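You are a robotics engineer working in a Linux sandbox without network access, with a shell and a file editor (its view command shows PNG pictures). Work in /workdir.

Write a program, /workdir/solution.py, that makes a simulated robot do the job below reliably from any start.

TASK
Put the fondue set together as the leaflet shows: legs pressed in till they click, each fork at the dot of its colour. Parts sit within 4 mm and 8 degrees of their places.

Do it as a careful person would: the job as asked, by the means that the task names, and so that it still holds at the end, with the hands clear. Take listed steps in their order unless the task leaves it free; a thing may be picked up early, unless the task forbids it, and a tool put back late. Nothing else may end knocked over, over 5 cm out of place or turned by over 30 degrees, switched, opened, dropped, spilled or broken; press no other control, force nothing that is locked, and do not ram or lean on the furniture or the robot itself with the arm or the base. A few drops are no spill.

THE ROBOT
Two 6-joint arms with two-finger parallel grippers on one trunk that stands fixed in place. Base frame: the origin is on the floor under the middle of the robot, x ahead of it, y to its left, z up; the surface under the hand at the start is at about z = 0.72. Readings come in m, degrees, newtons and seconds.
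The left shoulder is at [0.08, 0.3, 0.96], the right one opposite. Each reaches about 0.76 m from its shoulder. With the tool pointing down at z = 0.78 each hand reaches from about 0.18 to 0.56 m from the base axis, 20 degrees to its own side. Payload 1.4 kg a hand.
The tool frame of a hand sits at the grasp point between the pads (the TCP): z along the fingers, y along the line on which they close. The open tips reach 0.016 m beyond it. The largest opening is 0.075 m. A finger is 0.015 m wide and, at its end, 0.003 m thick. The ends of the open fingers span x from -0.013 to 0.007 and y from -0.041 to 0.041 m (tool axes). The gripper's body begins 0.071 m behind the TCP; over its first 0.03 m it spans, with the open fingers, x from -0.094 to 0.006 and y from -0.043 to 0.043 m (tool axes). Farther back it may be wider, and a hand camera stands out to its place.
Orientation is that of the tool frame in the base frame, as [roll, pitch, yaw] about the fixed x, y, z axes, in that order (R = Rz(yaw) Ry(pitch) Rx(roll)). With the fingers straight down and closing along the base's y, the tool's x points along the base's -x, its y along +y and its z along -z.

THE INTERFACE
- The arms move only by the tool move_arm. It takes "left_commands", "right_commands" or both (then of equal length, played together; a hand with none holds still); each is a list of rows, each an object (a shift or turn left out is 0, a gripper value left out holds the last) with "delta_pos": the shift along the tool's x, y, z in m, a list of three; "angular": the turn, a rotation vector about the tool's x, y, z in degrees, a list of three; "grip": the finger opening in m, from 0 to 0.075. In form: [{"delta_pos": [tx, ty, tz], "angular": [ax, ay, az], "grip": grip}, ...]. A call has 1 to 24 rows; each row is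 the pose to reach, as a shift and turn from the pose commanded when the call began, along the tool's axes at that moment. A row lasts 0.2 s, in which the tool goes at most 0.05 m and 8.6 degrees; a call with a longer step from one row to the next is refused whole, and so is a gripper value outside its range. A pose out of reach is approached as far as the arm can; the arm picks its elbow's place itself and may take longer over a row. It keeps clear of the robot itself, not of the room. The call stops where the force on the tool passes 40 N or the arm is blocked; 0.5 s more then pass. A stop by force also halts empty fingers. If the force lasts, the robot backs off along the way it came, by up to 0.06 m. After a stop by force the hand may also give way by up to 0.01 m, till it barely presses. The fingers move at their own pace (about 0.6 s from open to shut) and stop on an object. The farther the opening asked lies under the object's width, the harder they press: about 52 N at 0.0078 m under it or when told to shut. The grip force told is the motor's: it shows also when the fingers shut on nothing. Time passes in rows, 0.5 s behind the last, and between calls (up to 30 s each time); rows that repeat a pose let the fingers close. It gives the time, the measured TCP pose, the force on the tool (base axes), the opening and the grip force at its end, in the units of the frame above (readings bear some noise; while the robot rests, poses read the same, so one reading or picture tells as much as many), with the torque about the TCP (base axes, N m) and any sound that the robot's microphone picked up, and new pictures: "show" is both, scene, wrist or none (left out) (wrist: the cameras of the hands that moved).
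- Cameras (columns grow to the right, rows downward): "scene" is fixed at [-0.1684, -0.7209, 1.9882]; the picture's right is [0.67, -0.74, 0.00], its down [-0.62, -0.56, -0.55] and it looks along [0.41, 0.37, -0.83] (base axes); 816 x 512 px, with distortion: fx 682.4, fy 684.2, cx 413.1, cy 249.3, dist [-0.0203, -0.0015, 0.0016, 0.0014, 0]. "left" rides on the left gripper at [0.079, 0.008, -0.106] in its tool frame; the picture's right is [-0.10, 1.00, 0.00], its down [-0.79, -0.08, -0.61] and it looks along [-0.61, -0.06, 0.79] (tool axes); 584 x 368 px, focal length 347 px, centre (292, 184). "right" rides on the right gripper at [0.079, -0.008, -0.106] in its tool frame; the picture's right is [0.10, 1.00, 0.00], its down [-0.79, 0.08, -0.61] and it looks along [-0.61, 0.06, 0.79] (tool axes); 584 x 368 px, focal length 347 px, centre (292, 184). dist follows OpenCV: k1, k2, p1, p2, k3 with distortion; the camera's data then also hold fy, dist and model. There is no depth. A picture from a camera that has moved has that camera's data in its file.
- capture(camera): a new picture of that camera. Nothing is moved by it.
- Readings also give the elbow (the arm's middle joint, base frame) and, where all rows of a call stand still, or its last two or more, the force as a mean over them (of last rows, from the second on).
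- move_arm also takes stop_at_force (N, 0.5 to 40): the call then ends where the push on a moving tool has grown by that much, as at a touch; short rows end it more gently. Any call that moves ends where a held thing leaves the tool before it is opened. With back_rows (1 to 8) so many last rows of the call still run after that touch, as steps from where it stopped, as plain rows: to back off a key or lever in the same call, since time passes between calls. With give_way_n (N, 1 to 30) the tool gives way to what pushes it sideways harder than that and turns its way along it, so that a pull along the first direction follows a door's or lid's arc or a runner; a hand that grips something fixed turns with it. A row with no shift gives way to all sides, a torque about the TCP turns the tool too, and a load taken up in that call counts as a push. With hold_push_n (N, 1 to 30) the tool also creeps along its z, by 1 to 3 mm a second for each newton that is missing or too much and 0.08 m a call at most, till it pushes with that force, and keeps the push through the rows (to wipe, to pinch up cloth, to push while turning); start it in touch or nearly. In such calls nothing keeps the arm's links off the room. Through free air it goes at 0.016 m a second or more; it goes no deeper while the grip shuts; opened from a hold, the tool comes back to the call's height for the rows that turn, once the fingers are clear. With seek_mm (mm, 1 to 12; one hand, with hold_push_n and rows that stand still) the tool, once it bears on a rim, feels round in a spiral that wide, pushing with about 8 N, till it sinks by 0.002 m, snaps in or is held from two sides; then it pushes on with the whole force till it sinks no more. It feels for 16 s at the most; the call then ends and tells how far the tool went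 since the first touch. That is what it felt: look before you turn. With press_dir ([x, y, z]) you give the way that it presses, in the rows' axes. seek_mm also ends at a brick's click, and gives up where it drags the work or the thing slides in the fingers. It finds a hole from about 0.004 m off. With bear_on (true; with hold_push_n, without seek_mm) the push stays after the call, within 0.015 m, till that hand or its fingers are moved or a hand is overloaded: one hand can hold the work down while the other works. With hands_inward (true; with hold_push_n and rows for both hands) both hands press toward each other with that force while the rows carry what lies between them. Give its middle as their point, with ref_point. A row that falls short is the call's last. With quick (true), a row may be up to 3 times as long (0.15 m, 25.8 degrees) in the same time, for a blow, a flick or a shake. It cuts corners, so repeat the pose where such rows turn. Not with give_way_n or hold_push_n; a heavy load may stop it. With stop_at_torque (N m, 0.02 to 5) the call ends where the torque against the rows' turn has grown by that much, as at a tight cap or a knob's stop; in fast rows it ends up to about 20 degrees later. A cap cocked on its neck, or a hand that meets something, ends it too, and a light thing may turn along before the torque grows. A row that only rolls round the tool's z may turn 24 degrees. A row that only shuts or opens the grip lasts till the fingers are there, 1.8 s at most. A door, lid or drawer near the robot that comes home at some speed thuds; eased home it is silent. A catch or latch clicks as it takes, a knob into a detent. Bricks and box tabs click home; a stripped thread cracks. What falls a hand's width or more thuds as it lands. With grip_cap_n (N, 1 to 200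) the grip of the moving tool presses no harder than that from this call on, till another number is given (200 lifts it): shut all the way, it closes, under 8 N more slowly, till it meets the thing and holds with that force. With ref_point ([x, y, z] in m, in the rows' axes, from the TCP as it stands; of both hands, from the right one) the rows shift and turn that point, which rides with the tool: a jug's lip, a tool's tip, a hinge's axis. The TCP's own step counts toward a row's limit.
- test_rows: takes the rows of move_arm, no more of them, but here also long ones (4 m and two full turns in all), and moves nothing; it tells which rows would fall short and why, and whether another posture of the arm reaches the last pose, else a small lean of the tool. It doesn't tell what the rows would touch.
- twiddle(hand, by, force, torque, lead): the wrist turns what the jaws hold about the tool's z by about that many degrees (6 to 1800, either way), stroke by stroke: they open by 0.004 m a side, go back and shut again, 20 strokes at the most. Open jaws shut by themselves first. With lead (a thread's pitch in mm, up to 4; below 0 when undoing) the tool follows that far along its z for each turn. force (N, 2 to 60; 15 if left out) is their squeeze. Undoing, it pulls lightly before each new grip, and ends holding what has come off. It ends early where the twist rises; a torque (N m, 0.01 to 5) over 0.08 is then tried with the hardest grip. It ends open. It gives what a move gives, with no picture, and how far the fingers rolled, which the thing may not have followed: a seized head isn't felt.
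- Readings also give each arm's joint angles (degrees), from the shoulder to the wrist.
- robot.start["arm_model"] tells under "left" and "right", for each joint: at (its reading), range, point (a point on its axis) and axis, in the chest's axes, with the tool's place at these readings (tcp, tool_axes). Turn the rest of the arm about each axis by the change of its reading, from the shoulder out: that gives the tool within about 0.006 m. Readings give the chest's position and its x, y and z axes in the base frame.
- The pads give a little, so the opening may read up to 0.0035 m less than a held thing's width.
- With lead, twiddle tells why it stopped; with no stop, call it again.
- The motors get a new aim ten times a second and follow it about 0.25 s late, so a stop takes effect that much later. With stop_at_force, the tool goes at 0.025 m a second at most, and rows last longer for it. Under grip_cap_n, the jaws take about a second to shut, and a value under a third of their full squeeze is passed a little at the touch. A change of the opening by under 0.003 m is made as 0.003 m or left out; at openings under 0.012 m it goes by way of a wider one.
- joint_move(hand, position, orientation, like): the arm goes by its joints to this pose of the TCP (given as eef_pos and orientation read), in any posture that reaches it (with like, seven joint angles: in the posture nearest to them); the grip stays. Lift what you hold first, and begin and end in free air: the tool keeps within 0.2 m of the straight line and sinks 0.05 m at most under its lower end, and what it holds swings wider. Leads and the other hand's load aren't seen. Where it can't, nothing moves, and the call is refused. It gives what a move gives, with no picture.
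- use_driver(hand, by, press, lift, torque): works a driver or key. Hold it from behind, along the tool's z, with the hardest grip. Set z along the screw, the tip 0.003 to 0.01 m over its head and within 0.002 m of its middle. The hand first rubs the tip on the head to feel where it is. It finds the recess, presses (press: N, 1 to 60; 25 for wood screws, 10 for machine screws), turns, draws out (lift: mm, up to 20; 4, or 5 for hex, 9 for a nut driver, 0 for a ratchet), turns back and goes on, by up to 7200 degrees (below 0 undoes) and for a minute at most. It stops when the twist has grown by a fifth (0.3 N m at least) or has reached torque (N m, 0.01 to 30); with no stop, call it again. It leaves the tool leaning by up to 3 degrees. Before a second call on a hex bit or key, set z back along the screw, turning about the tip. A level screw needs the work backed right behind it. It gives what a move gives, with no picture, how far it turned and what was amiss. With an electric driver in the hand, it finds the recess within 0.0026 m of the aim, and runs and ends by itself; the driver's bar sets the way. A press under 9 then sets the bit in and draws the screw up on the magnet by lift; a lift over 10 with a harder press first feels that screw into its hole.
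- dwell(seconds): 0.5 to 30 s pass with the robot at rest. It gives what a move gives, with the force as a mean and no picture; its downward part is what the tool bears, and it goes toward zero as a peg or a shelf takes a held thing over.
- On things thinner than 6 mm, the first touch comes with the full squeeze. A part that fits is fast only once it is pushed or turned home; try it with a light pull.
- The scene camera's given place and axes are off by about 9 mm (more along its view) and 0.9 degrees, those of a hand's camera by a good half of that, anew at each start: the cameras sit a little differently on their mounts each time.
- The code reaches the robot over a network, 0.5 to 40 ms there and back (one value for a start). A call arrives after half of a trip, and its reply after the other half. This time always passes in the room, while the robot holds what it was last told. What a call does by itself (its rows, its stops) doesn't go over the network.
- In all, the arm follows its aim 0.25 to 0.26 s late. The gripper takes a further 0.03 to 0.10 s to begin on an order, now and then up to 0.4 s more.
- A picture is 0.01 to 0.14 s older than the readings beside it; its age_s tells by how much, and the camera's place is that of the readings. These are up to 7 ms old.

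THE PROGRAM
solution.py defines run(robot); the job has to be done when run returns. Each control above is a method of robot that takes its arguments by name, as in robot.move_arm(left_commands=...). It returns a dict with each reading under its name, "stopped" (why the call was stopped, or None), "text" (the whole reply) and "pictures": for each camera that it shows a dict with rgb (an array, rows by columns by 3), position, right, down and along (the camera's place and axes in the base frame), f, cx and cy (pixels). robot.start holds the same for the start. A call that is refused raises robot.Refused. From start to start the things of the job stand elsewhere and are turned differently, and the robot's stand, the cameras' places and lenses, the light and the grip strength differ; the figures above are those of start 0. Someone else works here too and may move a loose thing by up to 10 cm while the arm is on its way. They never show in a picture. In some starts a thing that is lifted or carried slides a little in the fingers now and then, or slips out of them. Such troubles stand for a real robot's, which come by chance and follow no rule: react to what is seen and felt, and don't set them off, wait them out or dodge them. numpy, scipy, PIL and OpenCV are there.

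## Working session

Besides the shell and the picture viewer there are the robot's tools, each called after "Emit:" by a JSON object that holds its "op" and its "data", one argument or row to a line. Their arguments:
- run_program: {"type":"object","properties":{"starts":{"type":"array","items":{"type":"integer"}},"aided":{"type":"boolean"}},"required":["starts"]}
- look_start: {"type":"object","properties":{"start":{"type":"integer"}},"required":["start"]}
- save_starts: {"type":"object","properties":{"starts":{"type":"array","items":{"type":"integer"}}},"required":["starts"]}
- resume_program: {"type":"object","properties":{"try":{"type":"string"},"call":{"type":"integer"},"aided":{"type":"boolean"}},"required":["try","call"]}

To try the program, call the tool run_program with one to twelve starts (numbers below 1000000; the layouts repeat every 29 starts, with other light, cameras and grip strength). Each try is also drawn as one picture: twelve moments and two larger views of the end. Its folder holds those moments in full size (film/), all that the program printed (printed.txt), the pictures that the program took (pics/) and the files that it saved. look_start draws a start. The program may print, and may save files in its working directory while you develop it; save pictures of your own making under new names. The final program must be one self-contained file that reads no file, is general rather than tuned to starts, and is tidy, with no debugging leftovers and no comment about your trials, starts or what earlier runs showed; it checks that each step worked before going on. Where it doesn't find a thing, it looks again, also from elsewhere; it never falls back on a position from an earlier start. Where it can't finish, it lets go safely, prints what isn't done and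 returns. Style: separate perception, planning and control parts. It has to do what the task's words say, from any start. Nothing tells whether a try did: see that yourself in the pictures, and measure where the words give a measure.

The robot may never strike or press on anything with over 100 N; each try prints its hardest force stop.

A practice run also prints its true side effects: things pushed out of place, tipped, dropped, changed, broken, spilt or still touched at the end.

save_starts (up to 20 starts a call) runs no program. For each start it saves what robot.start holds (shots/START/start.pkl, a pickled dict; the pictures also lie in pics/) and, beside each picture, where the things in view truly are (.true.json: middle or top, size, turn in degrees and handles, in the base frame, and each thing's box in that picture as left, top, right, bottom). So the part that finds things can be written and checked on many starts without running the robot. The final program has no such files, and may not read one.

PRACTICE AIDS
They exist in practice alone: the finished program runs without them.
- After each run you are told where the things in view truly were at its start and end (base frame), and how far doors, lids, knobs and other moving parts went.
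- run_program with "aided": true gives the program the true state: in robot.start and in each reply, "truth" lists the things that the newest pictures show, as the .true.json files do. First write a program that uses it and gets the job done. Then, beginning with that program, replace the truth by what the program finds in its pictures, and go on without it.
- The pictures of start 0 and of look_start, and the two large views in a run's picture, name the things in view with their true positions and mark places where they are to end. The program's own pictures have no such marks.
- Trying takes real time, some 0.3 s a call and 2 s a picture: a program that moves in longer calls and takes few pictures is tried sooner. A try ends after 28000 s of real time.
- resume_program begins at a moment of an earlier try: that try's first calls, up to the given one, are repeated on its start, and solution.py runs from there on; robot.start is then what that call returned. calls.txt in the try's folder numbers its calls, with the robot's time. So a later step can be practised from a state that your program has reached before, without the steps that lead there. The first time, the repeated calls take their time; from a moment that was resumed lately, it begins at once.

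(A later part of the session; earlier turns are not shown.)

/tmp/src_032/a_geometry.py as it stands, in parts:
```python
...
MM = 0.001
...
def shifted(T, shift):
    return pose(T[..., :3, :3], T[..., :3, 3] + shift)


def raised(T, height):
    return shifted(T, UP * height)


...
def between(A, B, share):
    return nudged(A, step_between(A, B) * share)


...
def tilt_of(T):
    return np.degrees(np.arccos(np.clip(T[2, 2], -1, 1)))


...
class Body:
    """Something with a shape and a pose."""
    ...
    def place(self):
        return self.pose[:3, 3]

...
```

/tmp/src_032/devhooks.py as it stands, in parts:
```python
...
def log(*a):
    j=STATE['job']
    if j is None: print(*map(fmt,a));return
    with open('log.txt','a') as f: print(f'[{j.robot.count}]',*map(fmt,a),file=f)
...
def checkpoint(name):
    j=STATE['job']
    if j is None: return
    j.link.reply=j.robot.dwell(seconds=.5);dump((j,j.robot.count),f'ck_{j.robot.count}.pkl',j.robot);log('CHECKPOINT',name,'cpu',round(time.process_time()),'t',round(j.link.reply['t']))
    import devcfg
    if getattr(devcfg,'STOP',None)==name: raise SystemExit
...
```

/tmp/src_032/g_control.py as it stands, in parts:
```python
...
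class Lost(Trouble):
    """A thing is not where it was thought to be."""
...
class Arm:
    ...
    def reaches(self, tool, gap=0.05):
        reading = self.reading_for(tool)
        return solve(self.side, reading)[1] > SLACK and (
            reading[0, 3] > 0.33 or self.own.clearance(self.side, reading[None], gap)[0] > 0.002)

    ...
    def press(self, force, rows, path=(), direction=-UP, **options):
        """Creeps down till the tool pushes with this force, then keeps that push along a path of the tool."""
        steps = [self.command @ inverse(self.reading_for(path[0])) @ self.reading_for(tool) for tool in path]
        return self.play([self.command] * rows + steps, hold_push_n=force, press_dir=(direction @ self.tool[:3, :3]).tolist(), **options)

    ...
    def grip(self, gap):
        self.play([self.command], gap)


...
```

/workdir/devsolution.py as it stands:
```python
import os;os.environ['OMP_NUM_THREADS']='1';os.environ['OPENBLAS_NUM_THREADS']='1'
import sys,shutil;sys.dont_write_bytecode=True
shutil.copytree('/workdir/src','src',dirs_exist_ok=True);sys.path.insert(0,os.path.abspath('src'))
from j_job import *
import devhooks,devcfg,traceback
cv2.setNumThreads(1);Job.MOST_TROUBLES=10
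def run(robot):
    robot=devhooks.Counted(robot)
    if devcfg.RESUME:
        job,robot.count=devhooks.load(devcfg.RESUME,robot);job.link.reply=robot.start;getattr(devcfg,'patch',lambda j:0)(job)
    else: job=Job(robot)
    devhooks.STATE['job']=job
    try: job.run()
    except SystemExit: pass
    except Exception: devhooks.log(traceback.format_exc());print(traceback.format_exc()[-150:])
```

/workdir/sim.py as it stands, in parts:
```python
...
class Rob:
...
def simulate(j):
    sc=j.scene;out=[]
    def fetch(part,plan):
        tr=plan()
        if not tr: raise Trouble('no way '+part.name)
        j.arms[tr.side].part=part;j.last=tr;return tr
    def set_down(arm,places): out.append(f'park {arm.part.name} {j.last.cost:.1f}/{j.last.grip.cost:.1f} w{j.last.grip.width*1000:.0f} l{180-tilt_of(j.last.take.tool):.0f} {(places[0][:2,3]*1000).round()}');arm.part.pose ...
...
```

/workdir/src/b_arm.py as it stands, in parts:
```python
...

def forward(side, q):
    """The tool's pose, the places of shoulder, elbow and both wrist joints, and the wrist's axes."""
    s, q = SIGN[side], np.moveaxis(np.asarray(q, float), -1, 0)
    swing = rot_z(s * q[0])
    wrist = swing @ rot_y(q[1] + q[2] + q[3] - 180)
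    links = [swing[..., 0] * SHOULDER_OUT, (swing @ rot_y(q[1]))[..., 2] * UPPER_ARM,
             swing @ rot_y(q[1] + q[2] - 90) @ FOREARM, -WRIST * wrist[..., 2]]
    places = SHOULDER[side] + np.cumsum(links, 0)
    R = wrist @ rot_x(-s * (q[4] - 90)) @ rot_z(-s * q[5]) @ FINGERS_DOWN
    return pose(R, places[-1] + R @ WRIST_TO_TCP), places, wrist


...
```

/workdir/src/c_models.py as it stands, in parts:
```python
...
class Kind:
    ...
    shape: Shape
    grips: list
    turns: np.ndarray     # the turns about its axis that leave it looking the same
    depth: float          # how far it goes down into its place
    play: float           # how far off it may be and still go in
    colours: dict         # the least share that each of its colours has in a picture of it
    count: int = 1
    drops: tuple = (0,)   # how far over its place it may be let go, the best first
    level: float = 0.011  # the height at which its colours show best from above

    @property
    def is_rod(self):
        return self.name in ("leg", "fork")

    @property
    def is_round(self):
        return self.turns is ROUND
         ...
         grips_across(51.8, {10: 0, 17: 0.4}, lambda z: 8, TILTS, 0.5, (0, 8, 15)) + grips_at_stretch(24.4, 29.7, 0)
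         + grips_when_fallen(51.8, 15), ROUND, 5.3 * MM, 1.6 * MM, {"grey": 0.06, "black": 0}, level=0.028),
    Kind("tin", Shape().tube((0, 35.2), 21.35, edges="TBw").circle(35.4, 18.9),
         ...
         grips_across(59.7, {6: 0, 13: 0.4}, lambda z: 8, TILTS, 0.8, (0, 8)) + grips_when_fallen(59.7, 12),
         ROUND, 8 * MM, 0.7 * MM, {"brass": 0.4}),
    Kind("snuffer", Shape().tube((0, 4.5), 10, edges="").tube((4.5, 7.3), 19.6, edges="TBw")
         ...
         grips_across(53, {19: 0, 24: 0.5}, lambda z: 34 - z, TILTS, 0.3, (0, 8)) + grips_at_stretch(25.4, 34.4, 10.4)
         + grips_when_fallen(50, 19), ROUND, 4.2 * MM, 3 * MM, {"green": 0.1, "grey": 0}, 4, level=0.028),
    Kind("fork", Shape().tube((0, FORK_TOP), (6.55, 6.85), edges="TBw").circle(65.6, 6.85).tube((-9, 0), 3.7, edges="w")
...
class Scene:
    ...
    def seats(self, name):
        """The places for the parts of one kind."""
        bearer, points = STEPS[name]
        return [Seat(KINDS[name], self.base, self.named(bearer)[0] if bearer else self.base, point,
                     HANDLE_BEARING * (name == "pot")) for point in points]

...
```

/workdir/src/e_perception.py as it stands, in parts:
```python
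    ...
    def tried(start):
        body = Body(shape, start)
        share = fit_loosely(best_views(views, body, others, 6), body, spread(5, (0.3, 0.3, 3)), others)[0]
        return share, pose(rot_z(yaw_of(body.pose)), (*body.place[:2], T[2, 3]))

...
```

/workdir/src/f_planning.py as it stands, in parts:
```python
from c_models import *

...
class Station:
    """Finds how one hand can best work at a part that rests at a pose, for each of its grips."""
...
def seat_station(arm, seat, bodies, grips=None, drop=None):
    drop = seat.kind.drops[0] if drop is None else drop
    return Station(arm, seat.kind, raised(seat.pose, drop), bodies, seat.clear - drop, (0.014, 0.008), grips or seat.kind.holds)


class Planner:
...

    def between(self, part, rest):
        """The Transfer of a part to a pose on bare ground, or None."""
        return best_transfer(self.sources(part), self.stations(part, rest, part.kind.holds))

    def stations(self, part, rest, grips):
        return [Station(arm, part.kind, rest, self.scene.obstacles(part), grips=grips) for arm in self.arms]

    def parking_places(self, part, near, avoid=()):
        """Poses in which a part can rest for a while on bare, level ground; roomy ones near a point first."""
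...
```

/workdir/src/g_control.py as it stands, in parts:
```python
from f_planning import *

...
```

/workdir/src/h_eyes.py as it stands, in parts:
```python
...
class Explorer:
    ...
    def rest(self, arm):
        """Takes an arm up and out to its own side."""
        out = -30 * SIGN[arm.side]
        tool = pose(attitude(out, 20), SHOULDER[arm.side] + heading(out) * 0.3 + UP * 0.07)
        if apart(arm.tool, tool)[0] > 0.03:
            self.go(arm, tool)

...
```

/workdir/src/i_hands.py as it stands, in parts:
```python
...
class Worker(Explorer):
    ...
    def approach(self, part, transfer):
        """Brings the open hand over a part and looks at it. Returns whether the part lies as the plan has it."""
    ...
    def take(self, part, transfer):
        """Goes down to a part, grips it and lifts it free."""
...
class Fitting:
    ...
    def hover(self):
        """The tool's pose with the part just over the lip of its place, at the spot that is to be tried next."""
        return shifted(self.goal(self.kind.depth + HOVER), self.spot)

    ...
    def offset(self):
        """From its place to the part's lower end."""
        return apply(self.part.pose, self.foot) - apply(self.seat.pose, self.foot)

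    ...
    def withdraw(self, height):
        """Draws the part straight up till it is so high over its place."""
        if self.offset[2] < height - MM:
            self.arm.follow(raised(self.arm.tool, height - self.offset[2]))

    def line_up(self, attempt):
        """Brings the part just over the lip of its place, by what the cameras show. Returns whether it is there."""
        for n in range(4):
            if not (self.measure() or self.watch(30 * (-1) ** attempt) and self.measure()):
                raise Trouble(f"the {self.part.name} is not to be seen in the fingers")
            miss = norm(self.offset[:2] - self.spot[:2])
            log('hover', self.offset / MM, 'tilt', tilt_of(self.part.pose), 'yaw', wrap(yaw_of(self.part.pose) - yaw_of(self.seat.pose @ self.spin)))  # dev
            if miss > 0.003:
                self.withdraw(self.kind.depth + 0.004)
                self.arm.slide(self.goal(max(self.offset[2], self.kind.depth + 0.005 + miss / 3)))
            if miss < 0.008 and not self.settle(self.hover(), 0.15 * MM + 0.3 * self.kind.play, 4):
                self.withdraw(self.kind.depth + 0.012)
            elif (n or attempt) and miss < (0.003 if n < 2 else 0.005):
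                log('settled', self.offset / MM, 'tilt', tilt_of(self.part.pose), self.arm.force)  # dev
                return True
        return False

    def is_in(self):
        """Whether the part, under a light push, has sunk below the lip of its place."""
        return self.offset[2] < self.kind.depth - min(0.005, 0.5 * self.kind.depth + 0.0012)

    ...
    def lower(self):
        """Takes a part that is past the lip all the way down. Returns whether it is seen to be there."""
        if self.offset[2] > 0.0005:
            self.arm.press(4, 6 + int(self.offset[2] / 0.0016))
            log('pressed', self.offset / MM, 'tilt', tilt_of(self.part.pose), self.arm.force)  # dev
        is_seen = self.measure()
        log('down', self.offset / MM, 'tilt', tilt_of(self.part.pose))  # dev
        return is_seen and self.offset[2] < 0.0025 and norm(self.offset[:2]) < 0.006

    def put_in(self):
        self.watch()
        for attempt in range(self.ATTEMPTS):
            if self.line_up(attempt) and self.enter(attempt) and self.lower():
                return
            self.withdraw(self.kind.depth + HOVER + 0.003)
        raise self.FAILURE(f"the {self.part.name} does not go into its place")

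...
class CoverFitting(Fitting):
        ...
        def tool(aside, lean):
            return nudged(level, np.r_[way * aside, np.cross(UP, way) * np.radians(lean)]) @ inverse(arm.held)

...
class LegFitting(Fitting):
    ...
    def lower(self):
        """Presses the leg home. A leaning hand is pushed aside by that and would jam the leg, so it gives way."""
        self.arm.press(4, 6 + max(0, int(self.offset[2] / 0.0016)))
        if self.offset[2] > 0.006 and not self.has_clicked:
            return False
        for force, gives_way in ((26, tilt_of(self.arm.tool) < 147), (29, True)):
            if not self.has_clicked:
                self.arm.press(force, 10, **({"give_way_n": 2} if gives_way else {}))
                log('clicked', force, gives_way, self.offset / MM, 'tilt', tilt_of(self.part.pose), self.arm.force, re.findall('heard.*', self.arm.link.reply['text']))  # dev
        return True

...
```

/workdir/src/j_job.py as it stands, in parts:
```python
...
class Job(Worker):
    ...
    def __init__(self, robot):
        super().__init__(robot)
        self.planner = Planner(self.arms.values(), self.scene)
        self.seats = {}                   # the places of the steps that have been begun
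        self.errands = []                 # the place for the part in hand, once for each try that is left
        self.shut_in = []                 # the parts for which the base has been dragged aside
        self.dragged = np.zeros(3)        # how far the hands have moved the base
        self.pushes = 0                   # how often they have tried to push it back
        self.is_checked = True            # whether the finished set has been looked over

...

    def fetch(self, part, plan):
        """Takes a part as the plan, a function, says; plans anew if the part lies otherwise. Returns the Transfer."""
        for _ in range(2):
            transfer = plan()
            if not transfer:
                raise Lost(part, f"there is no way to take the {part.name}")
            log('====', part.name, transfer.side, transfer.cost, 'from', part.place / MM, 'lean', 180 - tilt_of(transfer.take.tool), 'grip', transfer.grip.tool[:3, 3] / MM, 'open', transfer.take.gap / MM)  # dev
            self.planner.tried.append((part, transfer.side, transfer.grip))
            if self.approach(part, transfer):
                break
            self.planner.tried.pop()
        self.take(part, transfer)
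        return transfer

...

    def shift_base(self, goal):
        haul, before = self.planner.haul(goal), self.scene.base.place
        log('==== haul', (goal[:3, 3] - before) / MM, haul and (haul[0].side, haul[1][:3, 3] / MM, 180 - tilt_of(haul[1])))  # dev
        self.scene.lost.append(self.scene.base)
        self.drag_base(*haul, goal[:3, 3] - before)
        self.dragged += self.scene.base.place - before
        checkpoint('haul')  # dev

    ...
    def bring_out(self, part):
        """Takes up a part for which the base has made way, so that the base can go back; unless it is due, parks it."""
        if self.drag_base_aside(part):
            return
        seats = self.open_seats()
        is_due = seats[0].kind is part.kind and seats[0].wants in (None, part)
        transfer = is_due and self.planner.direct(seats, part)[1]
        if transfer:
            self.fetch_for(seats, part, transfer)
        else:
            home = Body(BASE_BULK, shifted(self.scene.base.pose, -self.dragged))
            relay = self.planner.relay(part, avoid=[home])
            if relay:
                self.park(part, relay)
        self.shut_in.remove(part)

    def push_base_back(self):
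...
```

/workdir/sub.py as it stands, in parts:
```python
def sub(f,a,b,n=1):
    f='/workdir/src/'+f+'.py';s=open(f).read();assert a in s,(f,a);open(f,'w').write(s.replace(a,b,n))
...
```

```bash
cd /workdir; python3 - <<'E'
from sub import *
# F5
between('j_job','    def fetch(self','    def shift_base(self','''    def fetch(self, part, transfer):
        """Takes a part as planned. Returns False, once, if a close look shows that the plan had better be made anew."""
        if not transfer:
            raise Lost(part, f"there is no way to take the {part.name}")
        log('====', part.name, transfer.side, transfer.cost, 'from', part.place / MM, 'lean', 180 - tilt_of(transfer.take.tool), 'grip', transfer.grip.tool[:3, 3] / MM, 'open', transfer.take.gap / MM)  # dev
        self.planner.tried.append((part, transfer.side, transfer.grip))
        if not self.approach(part, transfer) and part not in self.looked_at:
            self.looked_at.append(self.planner.tried.pop()[0])
            return False
        self.looked_at = []
        self.take(part, transfer)
        return True

    def fetch_for(self, seat, part, transfer):
        """Takes up a part for a seat. Returns whether it did."""
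        self.errands = [seat] * 3
        return self.fetch(part, transfer)

    def park(self, part, transfer):
        """Takes a part and puts it down where it is better placed. Returns whether it did."""
        self.errands = []
        if not self.fetch(part, transfer):
            return False
        self.set_down(self.arms[transfer.side], [transfer.rest, *self.planner.parking_places(part, transfer.rest[:3, 3])])
        checkpoint('park')  # dev
        return True

''')
sub('j_job','''        if transfer:
            self.fetch_for(seats, part, transfer)
        else:
            home = Body(BASE_BULK, shifted(self.scene.base.pose, -self.dragged))
            relay = self.planner.relay(part, avoid=[home])
            if relay:
                self.park(part, relay)
        self.shut_in.remove(part)
''','''        if transfer:
            is_done = self.fetch_for(seats[0], part, transfer)
        else:
            relay = self.planner.relay(part, avoid=[Body(BASE_BULK, shifted(self.scene.base.pose, -self.dragged))])
            is_done = not relay or self.park(part, relay)
        if is_done:
            self.shut_in.remove(part)
''')
sub('j_job','        self.fetch_for(seats, part, transfer)\n','        self.fetch_for(seats[0], part, transfer)\n')
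sub('j_job','''        self.shut_in = [] ''','''        self.looked_at = []               # the parts for which a close look has already changed the plan
        self.shut_in = [] ''')
between('f_planning','    def between(self, part, rest)','    def stations(self','')
# steep hands
sub('c_models','''    level: float = 0.011  #''','''    steepest: float = 90  # the lean of the hand beyond which a push turns it in the fingers
    level: float = 0.011  #''')
sub('c_models','{"grey": 0.06, "black": 0}, level=0.028)','{"grey": 0.06, "black": 0}, steepest=43, level=0.028)')
sub('c_models','0.7 * MM, {"brass": 0.4})','0.7 * MM, {"brass": 0.4}, steepest=28)')
sub('c_models','{"green": 0.1, "grey": 0}, 4, level=0.028)','{"green": 0.1, "grey": 0}, 4, steepest=48, level=0.028)')
sub('f_planning','''    return Station(arm, seat.kind, raised(seat.pose, drop), bodies, seat.clear - drop, (0.014, 0.008), grips or seat.kind.holds)
''','''    station = Station(arm, seat.kind, raised(seat.pose, drop), bodies, seat.clear - drop, (0.014, 0.008), grips or seat.kind.holds)
    station.costs += [[0.15 * max(0, lean_of(grip.tool) - seat.kind.steepest)] for grip in station.grips]
    return station
''')
sub('b_arm','''def forward(side, q):''','''def lean_of(tool):
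    """How far the fingers are from pointing straight down."""
    return 180 - tilt_of(tool)


def forward(side, q):''')
sub('i_hands','tilt_of(self.arm.tool) < 147','lean_of(self.arm.tool) > 33')
# F2
sub('i_hands','''                self.withdraw(self.kind.depth + 0.012)
''','''                self.withdraw(self.kind.depth + 0.012)
                if not self.arm.reaches(self.hover()):
                    raise self.FAILURE(f"the {self.part.name} has turned in the fingers")
''')
sub('i_hands','self.kind.depth - min(0.005, 0.5 * self.kind.depth + 0.0012)','self.kind.depth - min(0.005, 0.4 * self.kind.depth)')
sub('i_hands','''"""Whether the part, under a light push, has sunk below the lip of its place."""''','''"""Whether the part, under a light push, seems to have sunk below the lip of its place."""''')
sub('i_hands','''        if self.offset[2] > 0.0005:
            self.arm.press(4, 6''','''        if self.offset[2] > 0.0005 and self.kind.depth > 0.007:
            self.arm.press(4, 6''')
sub('i_hands','''        for attempt in range(self.ATTEMPTS):
''','''        for attempt in range(self.ATTEMPTS if lean_of(self.arm.tool) < self.kind.steepest + 3 else 2):
''')
E
sed -i 's/^    def fetch(part,plan):/    def fetch(part,tr):/; s/^        tr=plan()$//' sim.py; sed -i 's/j.arms\[tr.side\].part=part;j.last=tr;return tr/j.arms[tr.side].part=part;j.last=tr;return True/' sim.py
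grep -n 'def tilt_of' -A4 src/a_geometry.py; (python3 sim.py 5 10 11 13 15 18 0 1 2 4 6 7 8 9 > /tmp/s1.txt 2>&1 &) ; python3 sim.py 20 22 27 3 14 16 26 12 17 19 21 23 24 25 28 > /tmp/s2.txt 2>&1; sleep 20; cat /tmp/s1.txt /tmp/s2.txt | cut -c1-330
```

```text
121:def tilt_of(T):
122-    return np.degrees(np.arccos(np.clip(T[2, 2], -1, 1)))
123-
124-
125-def align(a, b):
5 22s cup 2.3/0.6 w53 l42 [0. 0. 0.]
10 25s haul [-45.  23.] by [45. -3. 37.] 40 | haul [ 38. -19.] by [45. -3. 37.] 40 [-7.  4.  0.]
11 25s  [0. 0. 0.]
13 21s  [0. 0. 0.]
15 30s haul [-32.   0.] by [45. -3. 37.] 40 | cup 2.2/0.6 w53 l54 [-32.   0.   0.]
18 24s cup 3.8/1.2 w53 l57 [0. 0. 0.]
0 35s  [0. 0. 0.]
1 23s  [0. 0. 0.]
2 24s haul [-92.   0.] by [45. -3. 37.] 40 | haul [84.  0.] by [45. -3. 37.] 40 [-8.  0.  0.]
4 21s cup 3.6/1.2 w53 l57 [0. 0. 0.]
6 20s  [0. 0. 0.]
7 22s  [0. 0. 0.]
8 26s haul [-28.  28.] by [-55.  62.  38.] 25 | haul [ 23. -23.] by [-55.  62.  38.] 25 [-6.  6.  0.]
9 22s  [0. 0. 0.]
20 19s  [0. 0. 0.]
22 36s cup 3.6/0.6 w53 l52 [0. 0. 0.]
27 32s cup 2.7/2.2 w5 l45 [0. 0. 0.]
3 36s haul [-20.  20.] by [-55.  62.  38.] 25 | park cover 4.4/2.1 w60 l54 [ 400. -330.] [-20.  20.   0.]
14 21s burner 4.8/1.5 w52 l54 [0. 0. 0.]
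16 35s haul [-24.  24.] by [-55.  57.  37.] 10 | park cup 0.6/0.4 w53 l33 [490. 134.] | cup 2.5/1.9 w5 l40 [-24.  24.   0.]
26 25s haul [ 0. 40.] by [45. -3. 37.] 40 | burner 4.7/1.3 w52 l50 | haul [  0. -32.] by [45. -3. 37.] 40 [0. 8. 0.]
12 26s cup 2.4/1.9 w5 l40 [0. 0. 0.]
17 20s cup 4.0/1.2 w53 l57 [0. 0. 0.]
19 28s haul [-92.   0.] by [45. -3. 37.] 40 | burner 3.0/0.9 w52 l50 | haul [84.  0.] by [45. -3. 37.] 40 | cup 2.8/0.8 w53 l47 | park pot 0.3/0.0 w5 l5 [391. 176.] [-8.  0.  0.]
21 30s haul [-52.   0.] by [49.  6. 37.] 40 | park cup 0.8/0.5 w53 l50 [550. 148.] | haul [44.  0.] by [49.  6. 37.] 40 [-8.  0.  0.]
23 20s cup 3.5/2.5 w5 l50 [0. 0. 0.]
24 28s haul [-71. -24.] by [49.  6. 37.] 40 | park cup 3.5/2.5 w5 l50 [520. 186.] | haul [64. 21.] by [49.  6. 37.] 40 [-8. -3.  0.]
25 23s haul [-52.   0.] by [45. -3. 37.] 40 | burner 2.8/0.9 w52 l50 | haul [44.  0.] by [45. -3. 37.] 40 [-8.  0.  0.]
28 29s park burner 1.4/1.1 w52 l44 [ 610. -270.] | haul [-44.  44.] by [-55.  56.  38.] 25 | park cup 4.1/3.3 w53 l46 [ 460. -286.] | haul [ 39. -39.] by [-55.  56.  38.] 25 [-6.  6.  0.]
```

```bash
cd /workdir; ls; cat src/devcfg.py; diff solution.py devsolution.py && echo same; wc -l src/*.py; ls runs 2>/dev/null | tail -5
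```

```text
__pycache__
build.py
ck.py
d2.py
d3.py
d4.py
d5.py
d6.py
d7.py
d8.py
d9.py
dev.py
devsolution.py
devworld.py
diag.py
fs.py
kin0.py
layouts.py
lg
mont.py
old
pics
runs
rw
s1.txt
s2.txt
shots
show.py
sim.py
sim2.py
solution.py
src
start0
stats.py
stats2.py
stats3.py
sub.py
t1.py
t10.py
t11.py
t12.py
t13.py
t14.py
t15.py
t16.py
t17.py
t18.py
t19.py
t2.py
t20.py
t21.py
t22.py
t23.py
t24.py
t25.py
t26.py
t27.py
t3.py
t30.py
t31.py
t32.py
t33.py
t34.py
t6.py
t8.py
t9.py
tip.py
tools.py
v
RESUME=None
STOP=None
same
   321 src/a_geometry.py
   253 src/b_arm.py
   363 src/c_models.py
   206 src/d_edges.py
     2 src/devcfg.py
    51 src/devhooks.py
   342 src/e_perception.py
   447 src/f_planning.py
   260 src/g_control.py
   207 src/h_eyes.py
   457 src/i_hands.py
   249 src/j_job.py
  3158 total
032_start155
032_start156
032_start158
032_start160
032_start163
```

Emit:
{"op": "run_program", "data": {
  "starts": [165,167,172,185,189,192]
}}

```text
start 165: the program ran to its end; ended at 1478 s after 1025 calls; force stops 0; side effects: none; picture: runs/033_start165/film.png
truly, at the start (base frame, m): fondue base middle [0.435, -0.11, 0.799], turned -90.0 degrees; fondue burner middle [0.64, -0.299, 0.74], turned 13.0 degrees; fuel tin middle [0.244, -0.185, 0.744], turned 68.0 degrees; burner cover middle [0.47, -0.31, 0.742], turned -90.0 degrees; flame snuffer middle [0.38, -0.31, 0.742], turned -90.0 degrees; pot ring middle [0.318, -0.437, 0.736], turned 90.0 degrees; fondue pot middle [0.337, 0.308, 0.767], turned 119.0 degrees; splash guard middle [0.52, -0.43, 0.741], turned -90.0 degrees; sauce cup middle [0.259, 0.09, 0.746], turned -46.0 degrees; sauce cup middle [0.445, 0.151, 0.746], turned 70.0 degrees; sauce cup middle [0.528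, 0.313, 0.746], turned 93.0 degrees; sauce cup middle [0.712, 0.161, 0.737], turned -40.0 degrees; red fondue fork middle [0.413, -0.537, 0.835], turned -90.0 degrees; orange fondue fork middle [0.305, -0.537, 0.835], turned -90.0 degrees; yellow fondue fork middle [0.485, -0.537, 0.835], turned -90.0 degrees; green fondue fork middle [0.341, -0.537, 0.835], turned -90.0 degrees
truly, at the end (base frame, m): fondue base middle [0.436, -0.11, 0.799], turned -90.0 degrees; fondue burner middle [0.418, -0.109, 0.762], turned -2.0 degrees; burner cover middle [0.42, -0.109, 0.782], turned -63.0 degrees; pot ring middle [0.412, -0.121, 0.839], turned 150.0 degrees; fondue pot middle [0.381, -0.092, 0.876], turned -115.0 degrees; splash guard middle [0.419, -0.11, 0.92], turned -36.0 degrees; sauce cup middle [0.416, -0.224, 0.764], turned -83.0 degrees; sauce cup middle [0.416, 0.002, 0.764], turned 62.0 degrees; sauce cup middle [0.33, -0.225, 0.764], turned 36.0 degrees; sauce cup middle [0.331, 0.002, 0.764], turned -86.0 degrees; red fondue fork middle [0.558, -0.02, 0.853], turned 20.0 degrees; orange fondue fork middle [0.559, -0.056, 0.853], turned -20.0 degrees; yellow fondue fork middle [0.559, -0.092, 0.853], turned 29.0 degrees; green fondue fork middle [0.559, -0.128, 0.853], turned -30.0 degrees; blue fondue fork middle [0.559, -0.164, 0.853], turned -47.0 degrees; white fondue fork middle [0.559, -0.2, 0.853], turned -40.0 degrees
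Trying again: the burner slipped out of the fingers.
Trying again: the ring slipped out of the fingers.
The fondue set is put together.

start 167: the program ran to its end; ended at 1730 s after 1211 calls; force stops 2, the hardest at 40 N; side effects: none; picture: runs/033_start167/film.png
truly, at the start (base frame, m): fondue base middle [0.378, -0.07, 0.799], turned -89.0 degrees; fondue burner middle [0.507, -0.267, 0.744], turned -89.0 degrees; fuel tin middle [0.247, -0.273, 0.747], turned -89.0 degrees; burner cover middle [0.417, -0.269, 0.742], turned -89.0 degrees; flame snuffer middle [0.305, -0.258, 0.742], turned 167.0 degrees; pot ring middle [0.292, -0.387, 0.736], turned -89.0 degrees; fondue pot middle [0.26, 0.321, 0.767], turned -178.0 degrees; splash guard middle [0.543, -0.394, 0.741], turned 4.0 degrees; sauce cup middle [0.334, 0.164, 0.746], turned 105.0 degrees; sauce cup middle [0.385, 0.245, 0.746], turned -108.0 degrees; sauce cup middle [0.663, 0.068, 0.737], turned 56.0 degrees; sauce cup middle [0.574, -0.048, 0.742], turned 138.0 degrees; red fondue fork middle [0.365, -0.497, 0.835], turned -89.0 degrees; orange fondue fork middle [0.257, -0.499, 0.835], turned -89.0 degrees; yellow fondue fork middle [0.437, -0.496, 0.835], turned -89.0 degrees; green fondue fork middle [0.293, -0.499, 0.835], turned -89.0 degrees
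truly, at the end (base frame, m): fondue base middle [0.378, -0.07, 0.799], turned -88.0 degrees; fondue burner middle [0.359, -0.07, 0.762], turned -57.0 degrees; burner cover middle [0.36, -0.07, 0.782], turned -57.0 degrees; pot ring middle [0.372, -0.069, 0.839], turned -88.0 degrees; fondue pot middle [0.322, -0.053, 0.876], turned -113.0 degrees; splash guard middle [0.36, -0.07, 0.92], turned 56.0 degrees; sauce cup middle [0.275, -0.186, 0.764], turned -163.0 degrees; sauce cup middle [0.354, 0.044, 0.765], turned 34.0 degrees; sauce cup middle [0.271, 0.039, 0.764], turned -24.0 degrees; red fondue fork middle [0.499, 0.024, 0.853], turned 21.0 degrees; orange fondue fork middle [0.498, -0.013, 0.853], turned -18.0 degrees; yellow fondue fork middle [0.501, -0.049, 0.853], turned 21.0 degrees; green fondue fork middle [0.502, -0.085, 0.853], turned -39.0 degrees; blue fondue fork middle [0.503, -0.121, 0.853], turned -51.0 degrees; white fondue fork middle [0.504, -0.157, 0.853], turned -35.0 degrees; stand leg middle [0.324, -0.012, 0.796], turned -149.0 degrees
Trying again: the burner is not where it was.
Trying again: the left hand was stopped: stopped in row 2 (left hand): the force on the tool passed its limit at 40 N (the readings are from after the stop); the commanded pose is now the measured one.
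The fondue set is put together.

start 172: the program ran to its end; ended at 1439 s after 959 calls; force stops 0; side effects: none; picture: runs/033_start172/film.png
truly, at the start (base frame, m): fondue base middle [0.385, -0.06, 0.799], turned -90.0 degrees; fondue burner middle [0.551, -0.318, 0.744], turned -14.0 degrees; fuel tin middle [0.266, -0.267, 0.747], turned 160.0 degrees; burner cover middle [0.42, -0.26, 0.742], turned -90.0 degrees; flame snuffer middle [0.192, -0.372, 0.735], turned 179.0 degrees; pot ring middle [0.292, -0.375, 0.736], turned -90.0 degrees; fondue pot middle [0.292, 0.343, 0.767], turned -55.0 degrees; splash guard middle [0.544, -0.441, 0.741], turned 174.0 degrees; sauce cup middle [0.235, 0.151, 0.746], turned 88.0 degrees; sauce cup middle [0.332, 0.158, 0.746], turned -132.0 degrees; sauce cup middle [0.602, 0.008, 0.737], turned 95.0 degrees; sauce cup middle [0.748, 0.132, 0.737], turned 74.0 degrees; red fondue fork middle [0.363, -0.487, 0.835], turned -90.0 degrees; orange fondue fork middle [0.255, -0.487, 0.835], turned -90.0 degrees; yellow fondue fork middle [0.435, -0.487, 0.835], turned -90.0 degrees; green fondue fork middle [0.291, -0.487, 0.835], turned -90.0 degrees
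truly, at the end (base frame, m): fondue base middle [0.385, -0.06, 0.799], turned -90.0 degrees; fondue burner middle [0.368, -0.06, 0.762], turned 28.0 degrees; burner cover middle [0.368, -0.06, 0.782], turned -50.0 degrees; pot ring middle [0.381, -0.06, 0.839], turned -90.0 degrees; fondue pot middle [0.33, -0.042, 0.876], turned -114.0 degrees; splash guard middle [0.369, -0.059, 0.92], turned -140.0 degrees; sauce cup middle [0.367, -0.173, 0.764], turned 38.0 degrees; sauce cup middle [0.366, 0.054, 0.764], turned -134.0 degrees; sauce cup middle [0.28, -0.174, 0.764], turned 84.0 degrees; sauce cup middle [0.28, 0.052, 0.764], turned -30.0 degrees; red fondue fork middle [0.509, 0.03, 0.853], turned 29.0 degrees; orange fondue fork middle [0.509, -0.005, 0.853], turned -21.0 degrees; yellow fondue fork middle [0.509, -0.042, 0.853], turned 20.0 degrees; green fondue fork middle [0.509, -0.078, 0.853], turned -20.0 degrees; blue fondue fork middle [0.509, -0.115, 0.853], turned -30.0 degrees; white fondue fork middle [0.509, -0.15, 0.853], turned -39.0 degrees
The fondue set is put together.

start 185: the program ran to its end; ended at 1570 s after 1127 calls; force stops 0; side effects: none; picture: runs/033_start185/film.png
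truly, at the start (base frame, m): fondue base middle [0.385, -0.16, 0.799], turned -90.0 degrees; fondue burner middle [0.589, -0.271, 0.74], turned 81.0 degrees; burner cover middle [0.42, -0.36, 0.742], turned -90.0 degrees; flame snuffer middle [0.33, -0.36, 0.742], turned -90.0 degrees; pot ring middle [0.292, -0.475, 0.736], turned -90.0 degrees; fondue pot middle [0.372, 0.26, 0.767], turned -100.0 degrees; splash guard middle [0.535, -0.427, 0.741], turned -178.0 degrees; sauce cup middle [0.23, 0.041, 0.746], turned 53.0 degrees; sauce cup middle [0.352, 0.101, 0.746], turned -134.0 degrees; sauce cup middle [0.701, 0.14, 0.737], turned -133.0 degrees; sauce cup middle [0.435, 0.084, 0.746], turned 103.0 degrees; red fondue fork middle [0.363, -0.587, 0.835], turned -90.0 degrees; yellow fondue fork middle [0.435, -0.587, 0.835], turned -90.0 degrees; blue fondue fork middle [0.399, -0.587, 0.835], turned -90.0 degrees; white fondue fork middle [0.327, -0.587, 0.835], turned -90.0 degrees; stand leg middle [0.53, 0.26, 0.777], turned -90.0 degrees
truly, at the end (base frame, m): fondue base middle [0.386, -0.161, 0.799], turned -90.0 degrees; fondue burner middle [0.367, -0.161, 0.762], turned 92.0 degrees; burner cover middle [0.367, -0.16, 0.782], turned -45.0 degrees; flame snuffer middle [0.367, -0.159, 0.803], turned -44.0 degrees; pot ring middle [0.381, -0.161, 0.839], turned -90.0 degrees; fondue pot middle [0.328, -0.148, 0.876], turned -109.0 degrees; splash guard middle [0.368, -0.162, 0.92], turned -139.0 degrees; sauce cup middle [0.367, -0.048, 0.764], turned 57.0 degrees; sauce cup middle [0.366, -0.274, 0.764], turned 176.0 degrees; sauce cup middle [0.281, -0.275, 0.764], turned -180.0 degrees; sauce cup middle [0.28, -0.048, 0.764], turned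 92.0 degrees; red fondue fork middle [0.509, -0.07, 0.853], turned 33.0 degrees; orange fondue fork middle [0.509, -0.107, 0.853], turned -28.0 degrees; yellow fondue fork middle [0.509, -0.143, 0.853], turned -60.0 degrees; green fondue fork middle [0.509, -0.179, 0.853], turned -38.0 degrees; blue fondue fork middle [0.509, -0.214, 0.853], turned -33.0 degrees
Trying again: the cover slipped out of the fingers.
Trying again: the snuffer is not where it was.
The fondue set is put together.

start 189: the program ran to its end; ended at 1424 s after 953 calls; force stops 1, the hardest at 44 N; side effects: none; picture: runs/033_start189/film.png
truly, at the start (base frame, m): fondue base middle [0.385, -0.06, 0.799], turned -90.0 degrees; fondue burner middle [0.547, -0.252, 0.744], turned -87.0 degrees; fuel tin middle [0.361, -0.262, 0.747], turned 47.0 degrees; burner cover middle [0.575, -0.14, 0.74], turned -91.0 degrees; flame snuffer middle [0.192, -0.067, 0.735], turned 115.0 degrees; pot ring middle [0.292, -0.375, 0.736], turned -90.0 degrees; fondue pot middle [0.352, 0.358, 0.767], turned -73.0 degrees; splash guard middle [0.519, -0.373, 0.741], turned -5.0 degrees; sauce cup middle [0.228, 0.133, 0.746], turned 104.0 degrees; sauce cup middle [0.385, 0.183, 0.746], turned 167.0 degrees; sauce cup middle [0.676, 0.237, 0.737], turned -64.0 degrees; sauce cup middle [0.707, 0.065, 0.737], turned -167.0 degrees; red fondue fork middle [0.363, -0.487, 0.835], turned -90.0 degrees; orange fondue fork middle [0.255, -0.487, 0.835], turned -90.0 degrees; yellow fondue fork middle [0.435, -0.487, 0.835], turned -90.0 degrees; green fondue fork middle [0.291, -0.487, 0.835], turned -90.0 degrees
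truly, at the end (base frame, m): fondue base middle [0.369, -0.06, 0.799], turned -93.0 degrees; fondue burner middle [0.352, -0.059, 0.762], turned -55.0 degrees; burner cover middle [0.35, -0.059, 0.782], turned -89.0 degrees; pot ring middle [0.364, -0.06, 0.839], turned -93.0 degrees; fondue pot middle [0.313, -0.039, 0.876], turned -118.0 degrees; splash guard middle [0.35, -0.058, 0.92], turned 45.0 degrees; sauce cup middle [0.355, 0.053, 0.764], turned 101.0 degrees; sauce cup middle [0.345, -0.173, 0.764], turned 131.0 degrees; sauce cup middle [0.259, -0.17, 0.764], turned -136.0 degrees; sauce cup middle [0.271, 0.056, 0.764], turned -117.0 degrees; red fondue fork middle [0.497, 0.024, 0.853], turned 38.0 degrees; orange fondue fork middle [0.494, -0.012, 0.853], turned -14.0 degrees; yellow fondue fork middle [0.494, -0.048, 0.853], turned 29.0 degrees; green fondue fork middle [0.492, -0.084, 0.853], turned -24.0 degrees; blue fondue fork middle [0.49, -0.12, 0.853], turned -20.0 degrees; white fondue fork middle [0.488, -0.156, 0.853], turned -33.0 degrees
The fondue set is put together.

start 192: the program ran to its end; ended at 1608 s after 1094 calls; force stops 0; side effects: none; picture: runs/033_start192/film.png
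truly, at the start (base frame, m): fondue base middle [0.431, -0.123, 0.799], turned -91.0 degrees; fondue burner middle [0.552, -0.326, 0.744], turned -91.0 degrees; fuel tin middle [0.238, -0.327, 0.745], turned -169.0 degrees; burner cover middle [0.462, -0.324, 0.742], turned -91.0 degrees; flame snuffer middle [0.324, -0.327, 0.742], turned 158.0 degrees; pot ring middle [0.332, -0.436, 0.736], turned -91.0 degrees; fondue pot middle [0.352, 0.287, 0.767], turned 111.0 degrees; splash guard middle [0.509, -0.445, 0.741], turned -91.0 degrees; sauce cup middle [0.282, 0.1, 0.746], turned 92.0 degrees; sauce cup middle [0.394, 0.08, 0.746], turned 7.0 degrees; sauce cup middle [0.69, 0.044, 0.737], turned -158.0 degrees; sauce cup middle [0.711, -0.057, 0.737], turned -78.0 degrees; red fondue fork middle [0.4, -0.549, 0.835], turned -91.0 degrees; orange fondue fork middle [0.292, -0.547, 0.835], turned -91.0 degrees; yellow fondue fork middle [0.471, -0.551, 0.835], turned -91.0 degrees; green fondue fork middle [0.328, -0.548, 0.835], turned -91.0 degrees
truly, at the end (base frame, m): fondue base middle [0.432, -0.123, 0.799], turned -91.0 degrees; fondue burner middle [0.413, -0.123, 0.762], turned -54.0 degrees; burner cover middle [0.412, -0.123, 0.782], turned -20.0 degrees; pot ring middle [0.427, -0.123, 0.839], turned -92.0 degrees; fondue pot middle [0.376, -0.107, 0.876], turned -114.0 degrees; splash guard middle [0.414, -0.123, 0.92], turned -44.0 degrees; sauce cup middle [0.41, -0.235, 0.764], turned 21.0 degrees; sauce cup middle [0.416, -0.011, 0.765], turned -4.0 degrees; sauce cup middle [0.325, -0.236, 0.764], turned 158.0 degrees; sauce cup middle [0.329, -0.008, 0.764], turned 119.0 degrees; red fondue fork middle [0.558, -0.035, 0.853],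 turned 18.0 degrees; orange fondue fork middle [0.555, -0.072, 0.853], turned -11.0 degrees; yellow fondue fork middle [0.556, -0.107, 0.853], turned 9.0 degrees; green fondue fork middle [0.555, -0.143, 0.853], turned -33.0 degrees; blue fondue fork middle [0.554, -0.179, 0.853], turned -53.0 degrees; white fondue fork middle [0.553, -0.215, 0.853], turned -41.0 degrees
Trying again: the cover slipped out of the fingers.
Trying again: the cup slipped out of the fingers.
The fondue set is put together.
```

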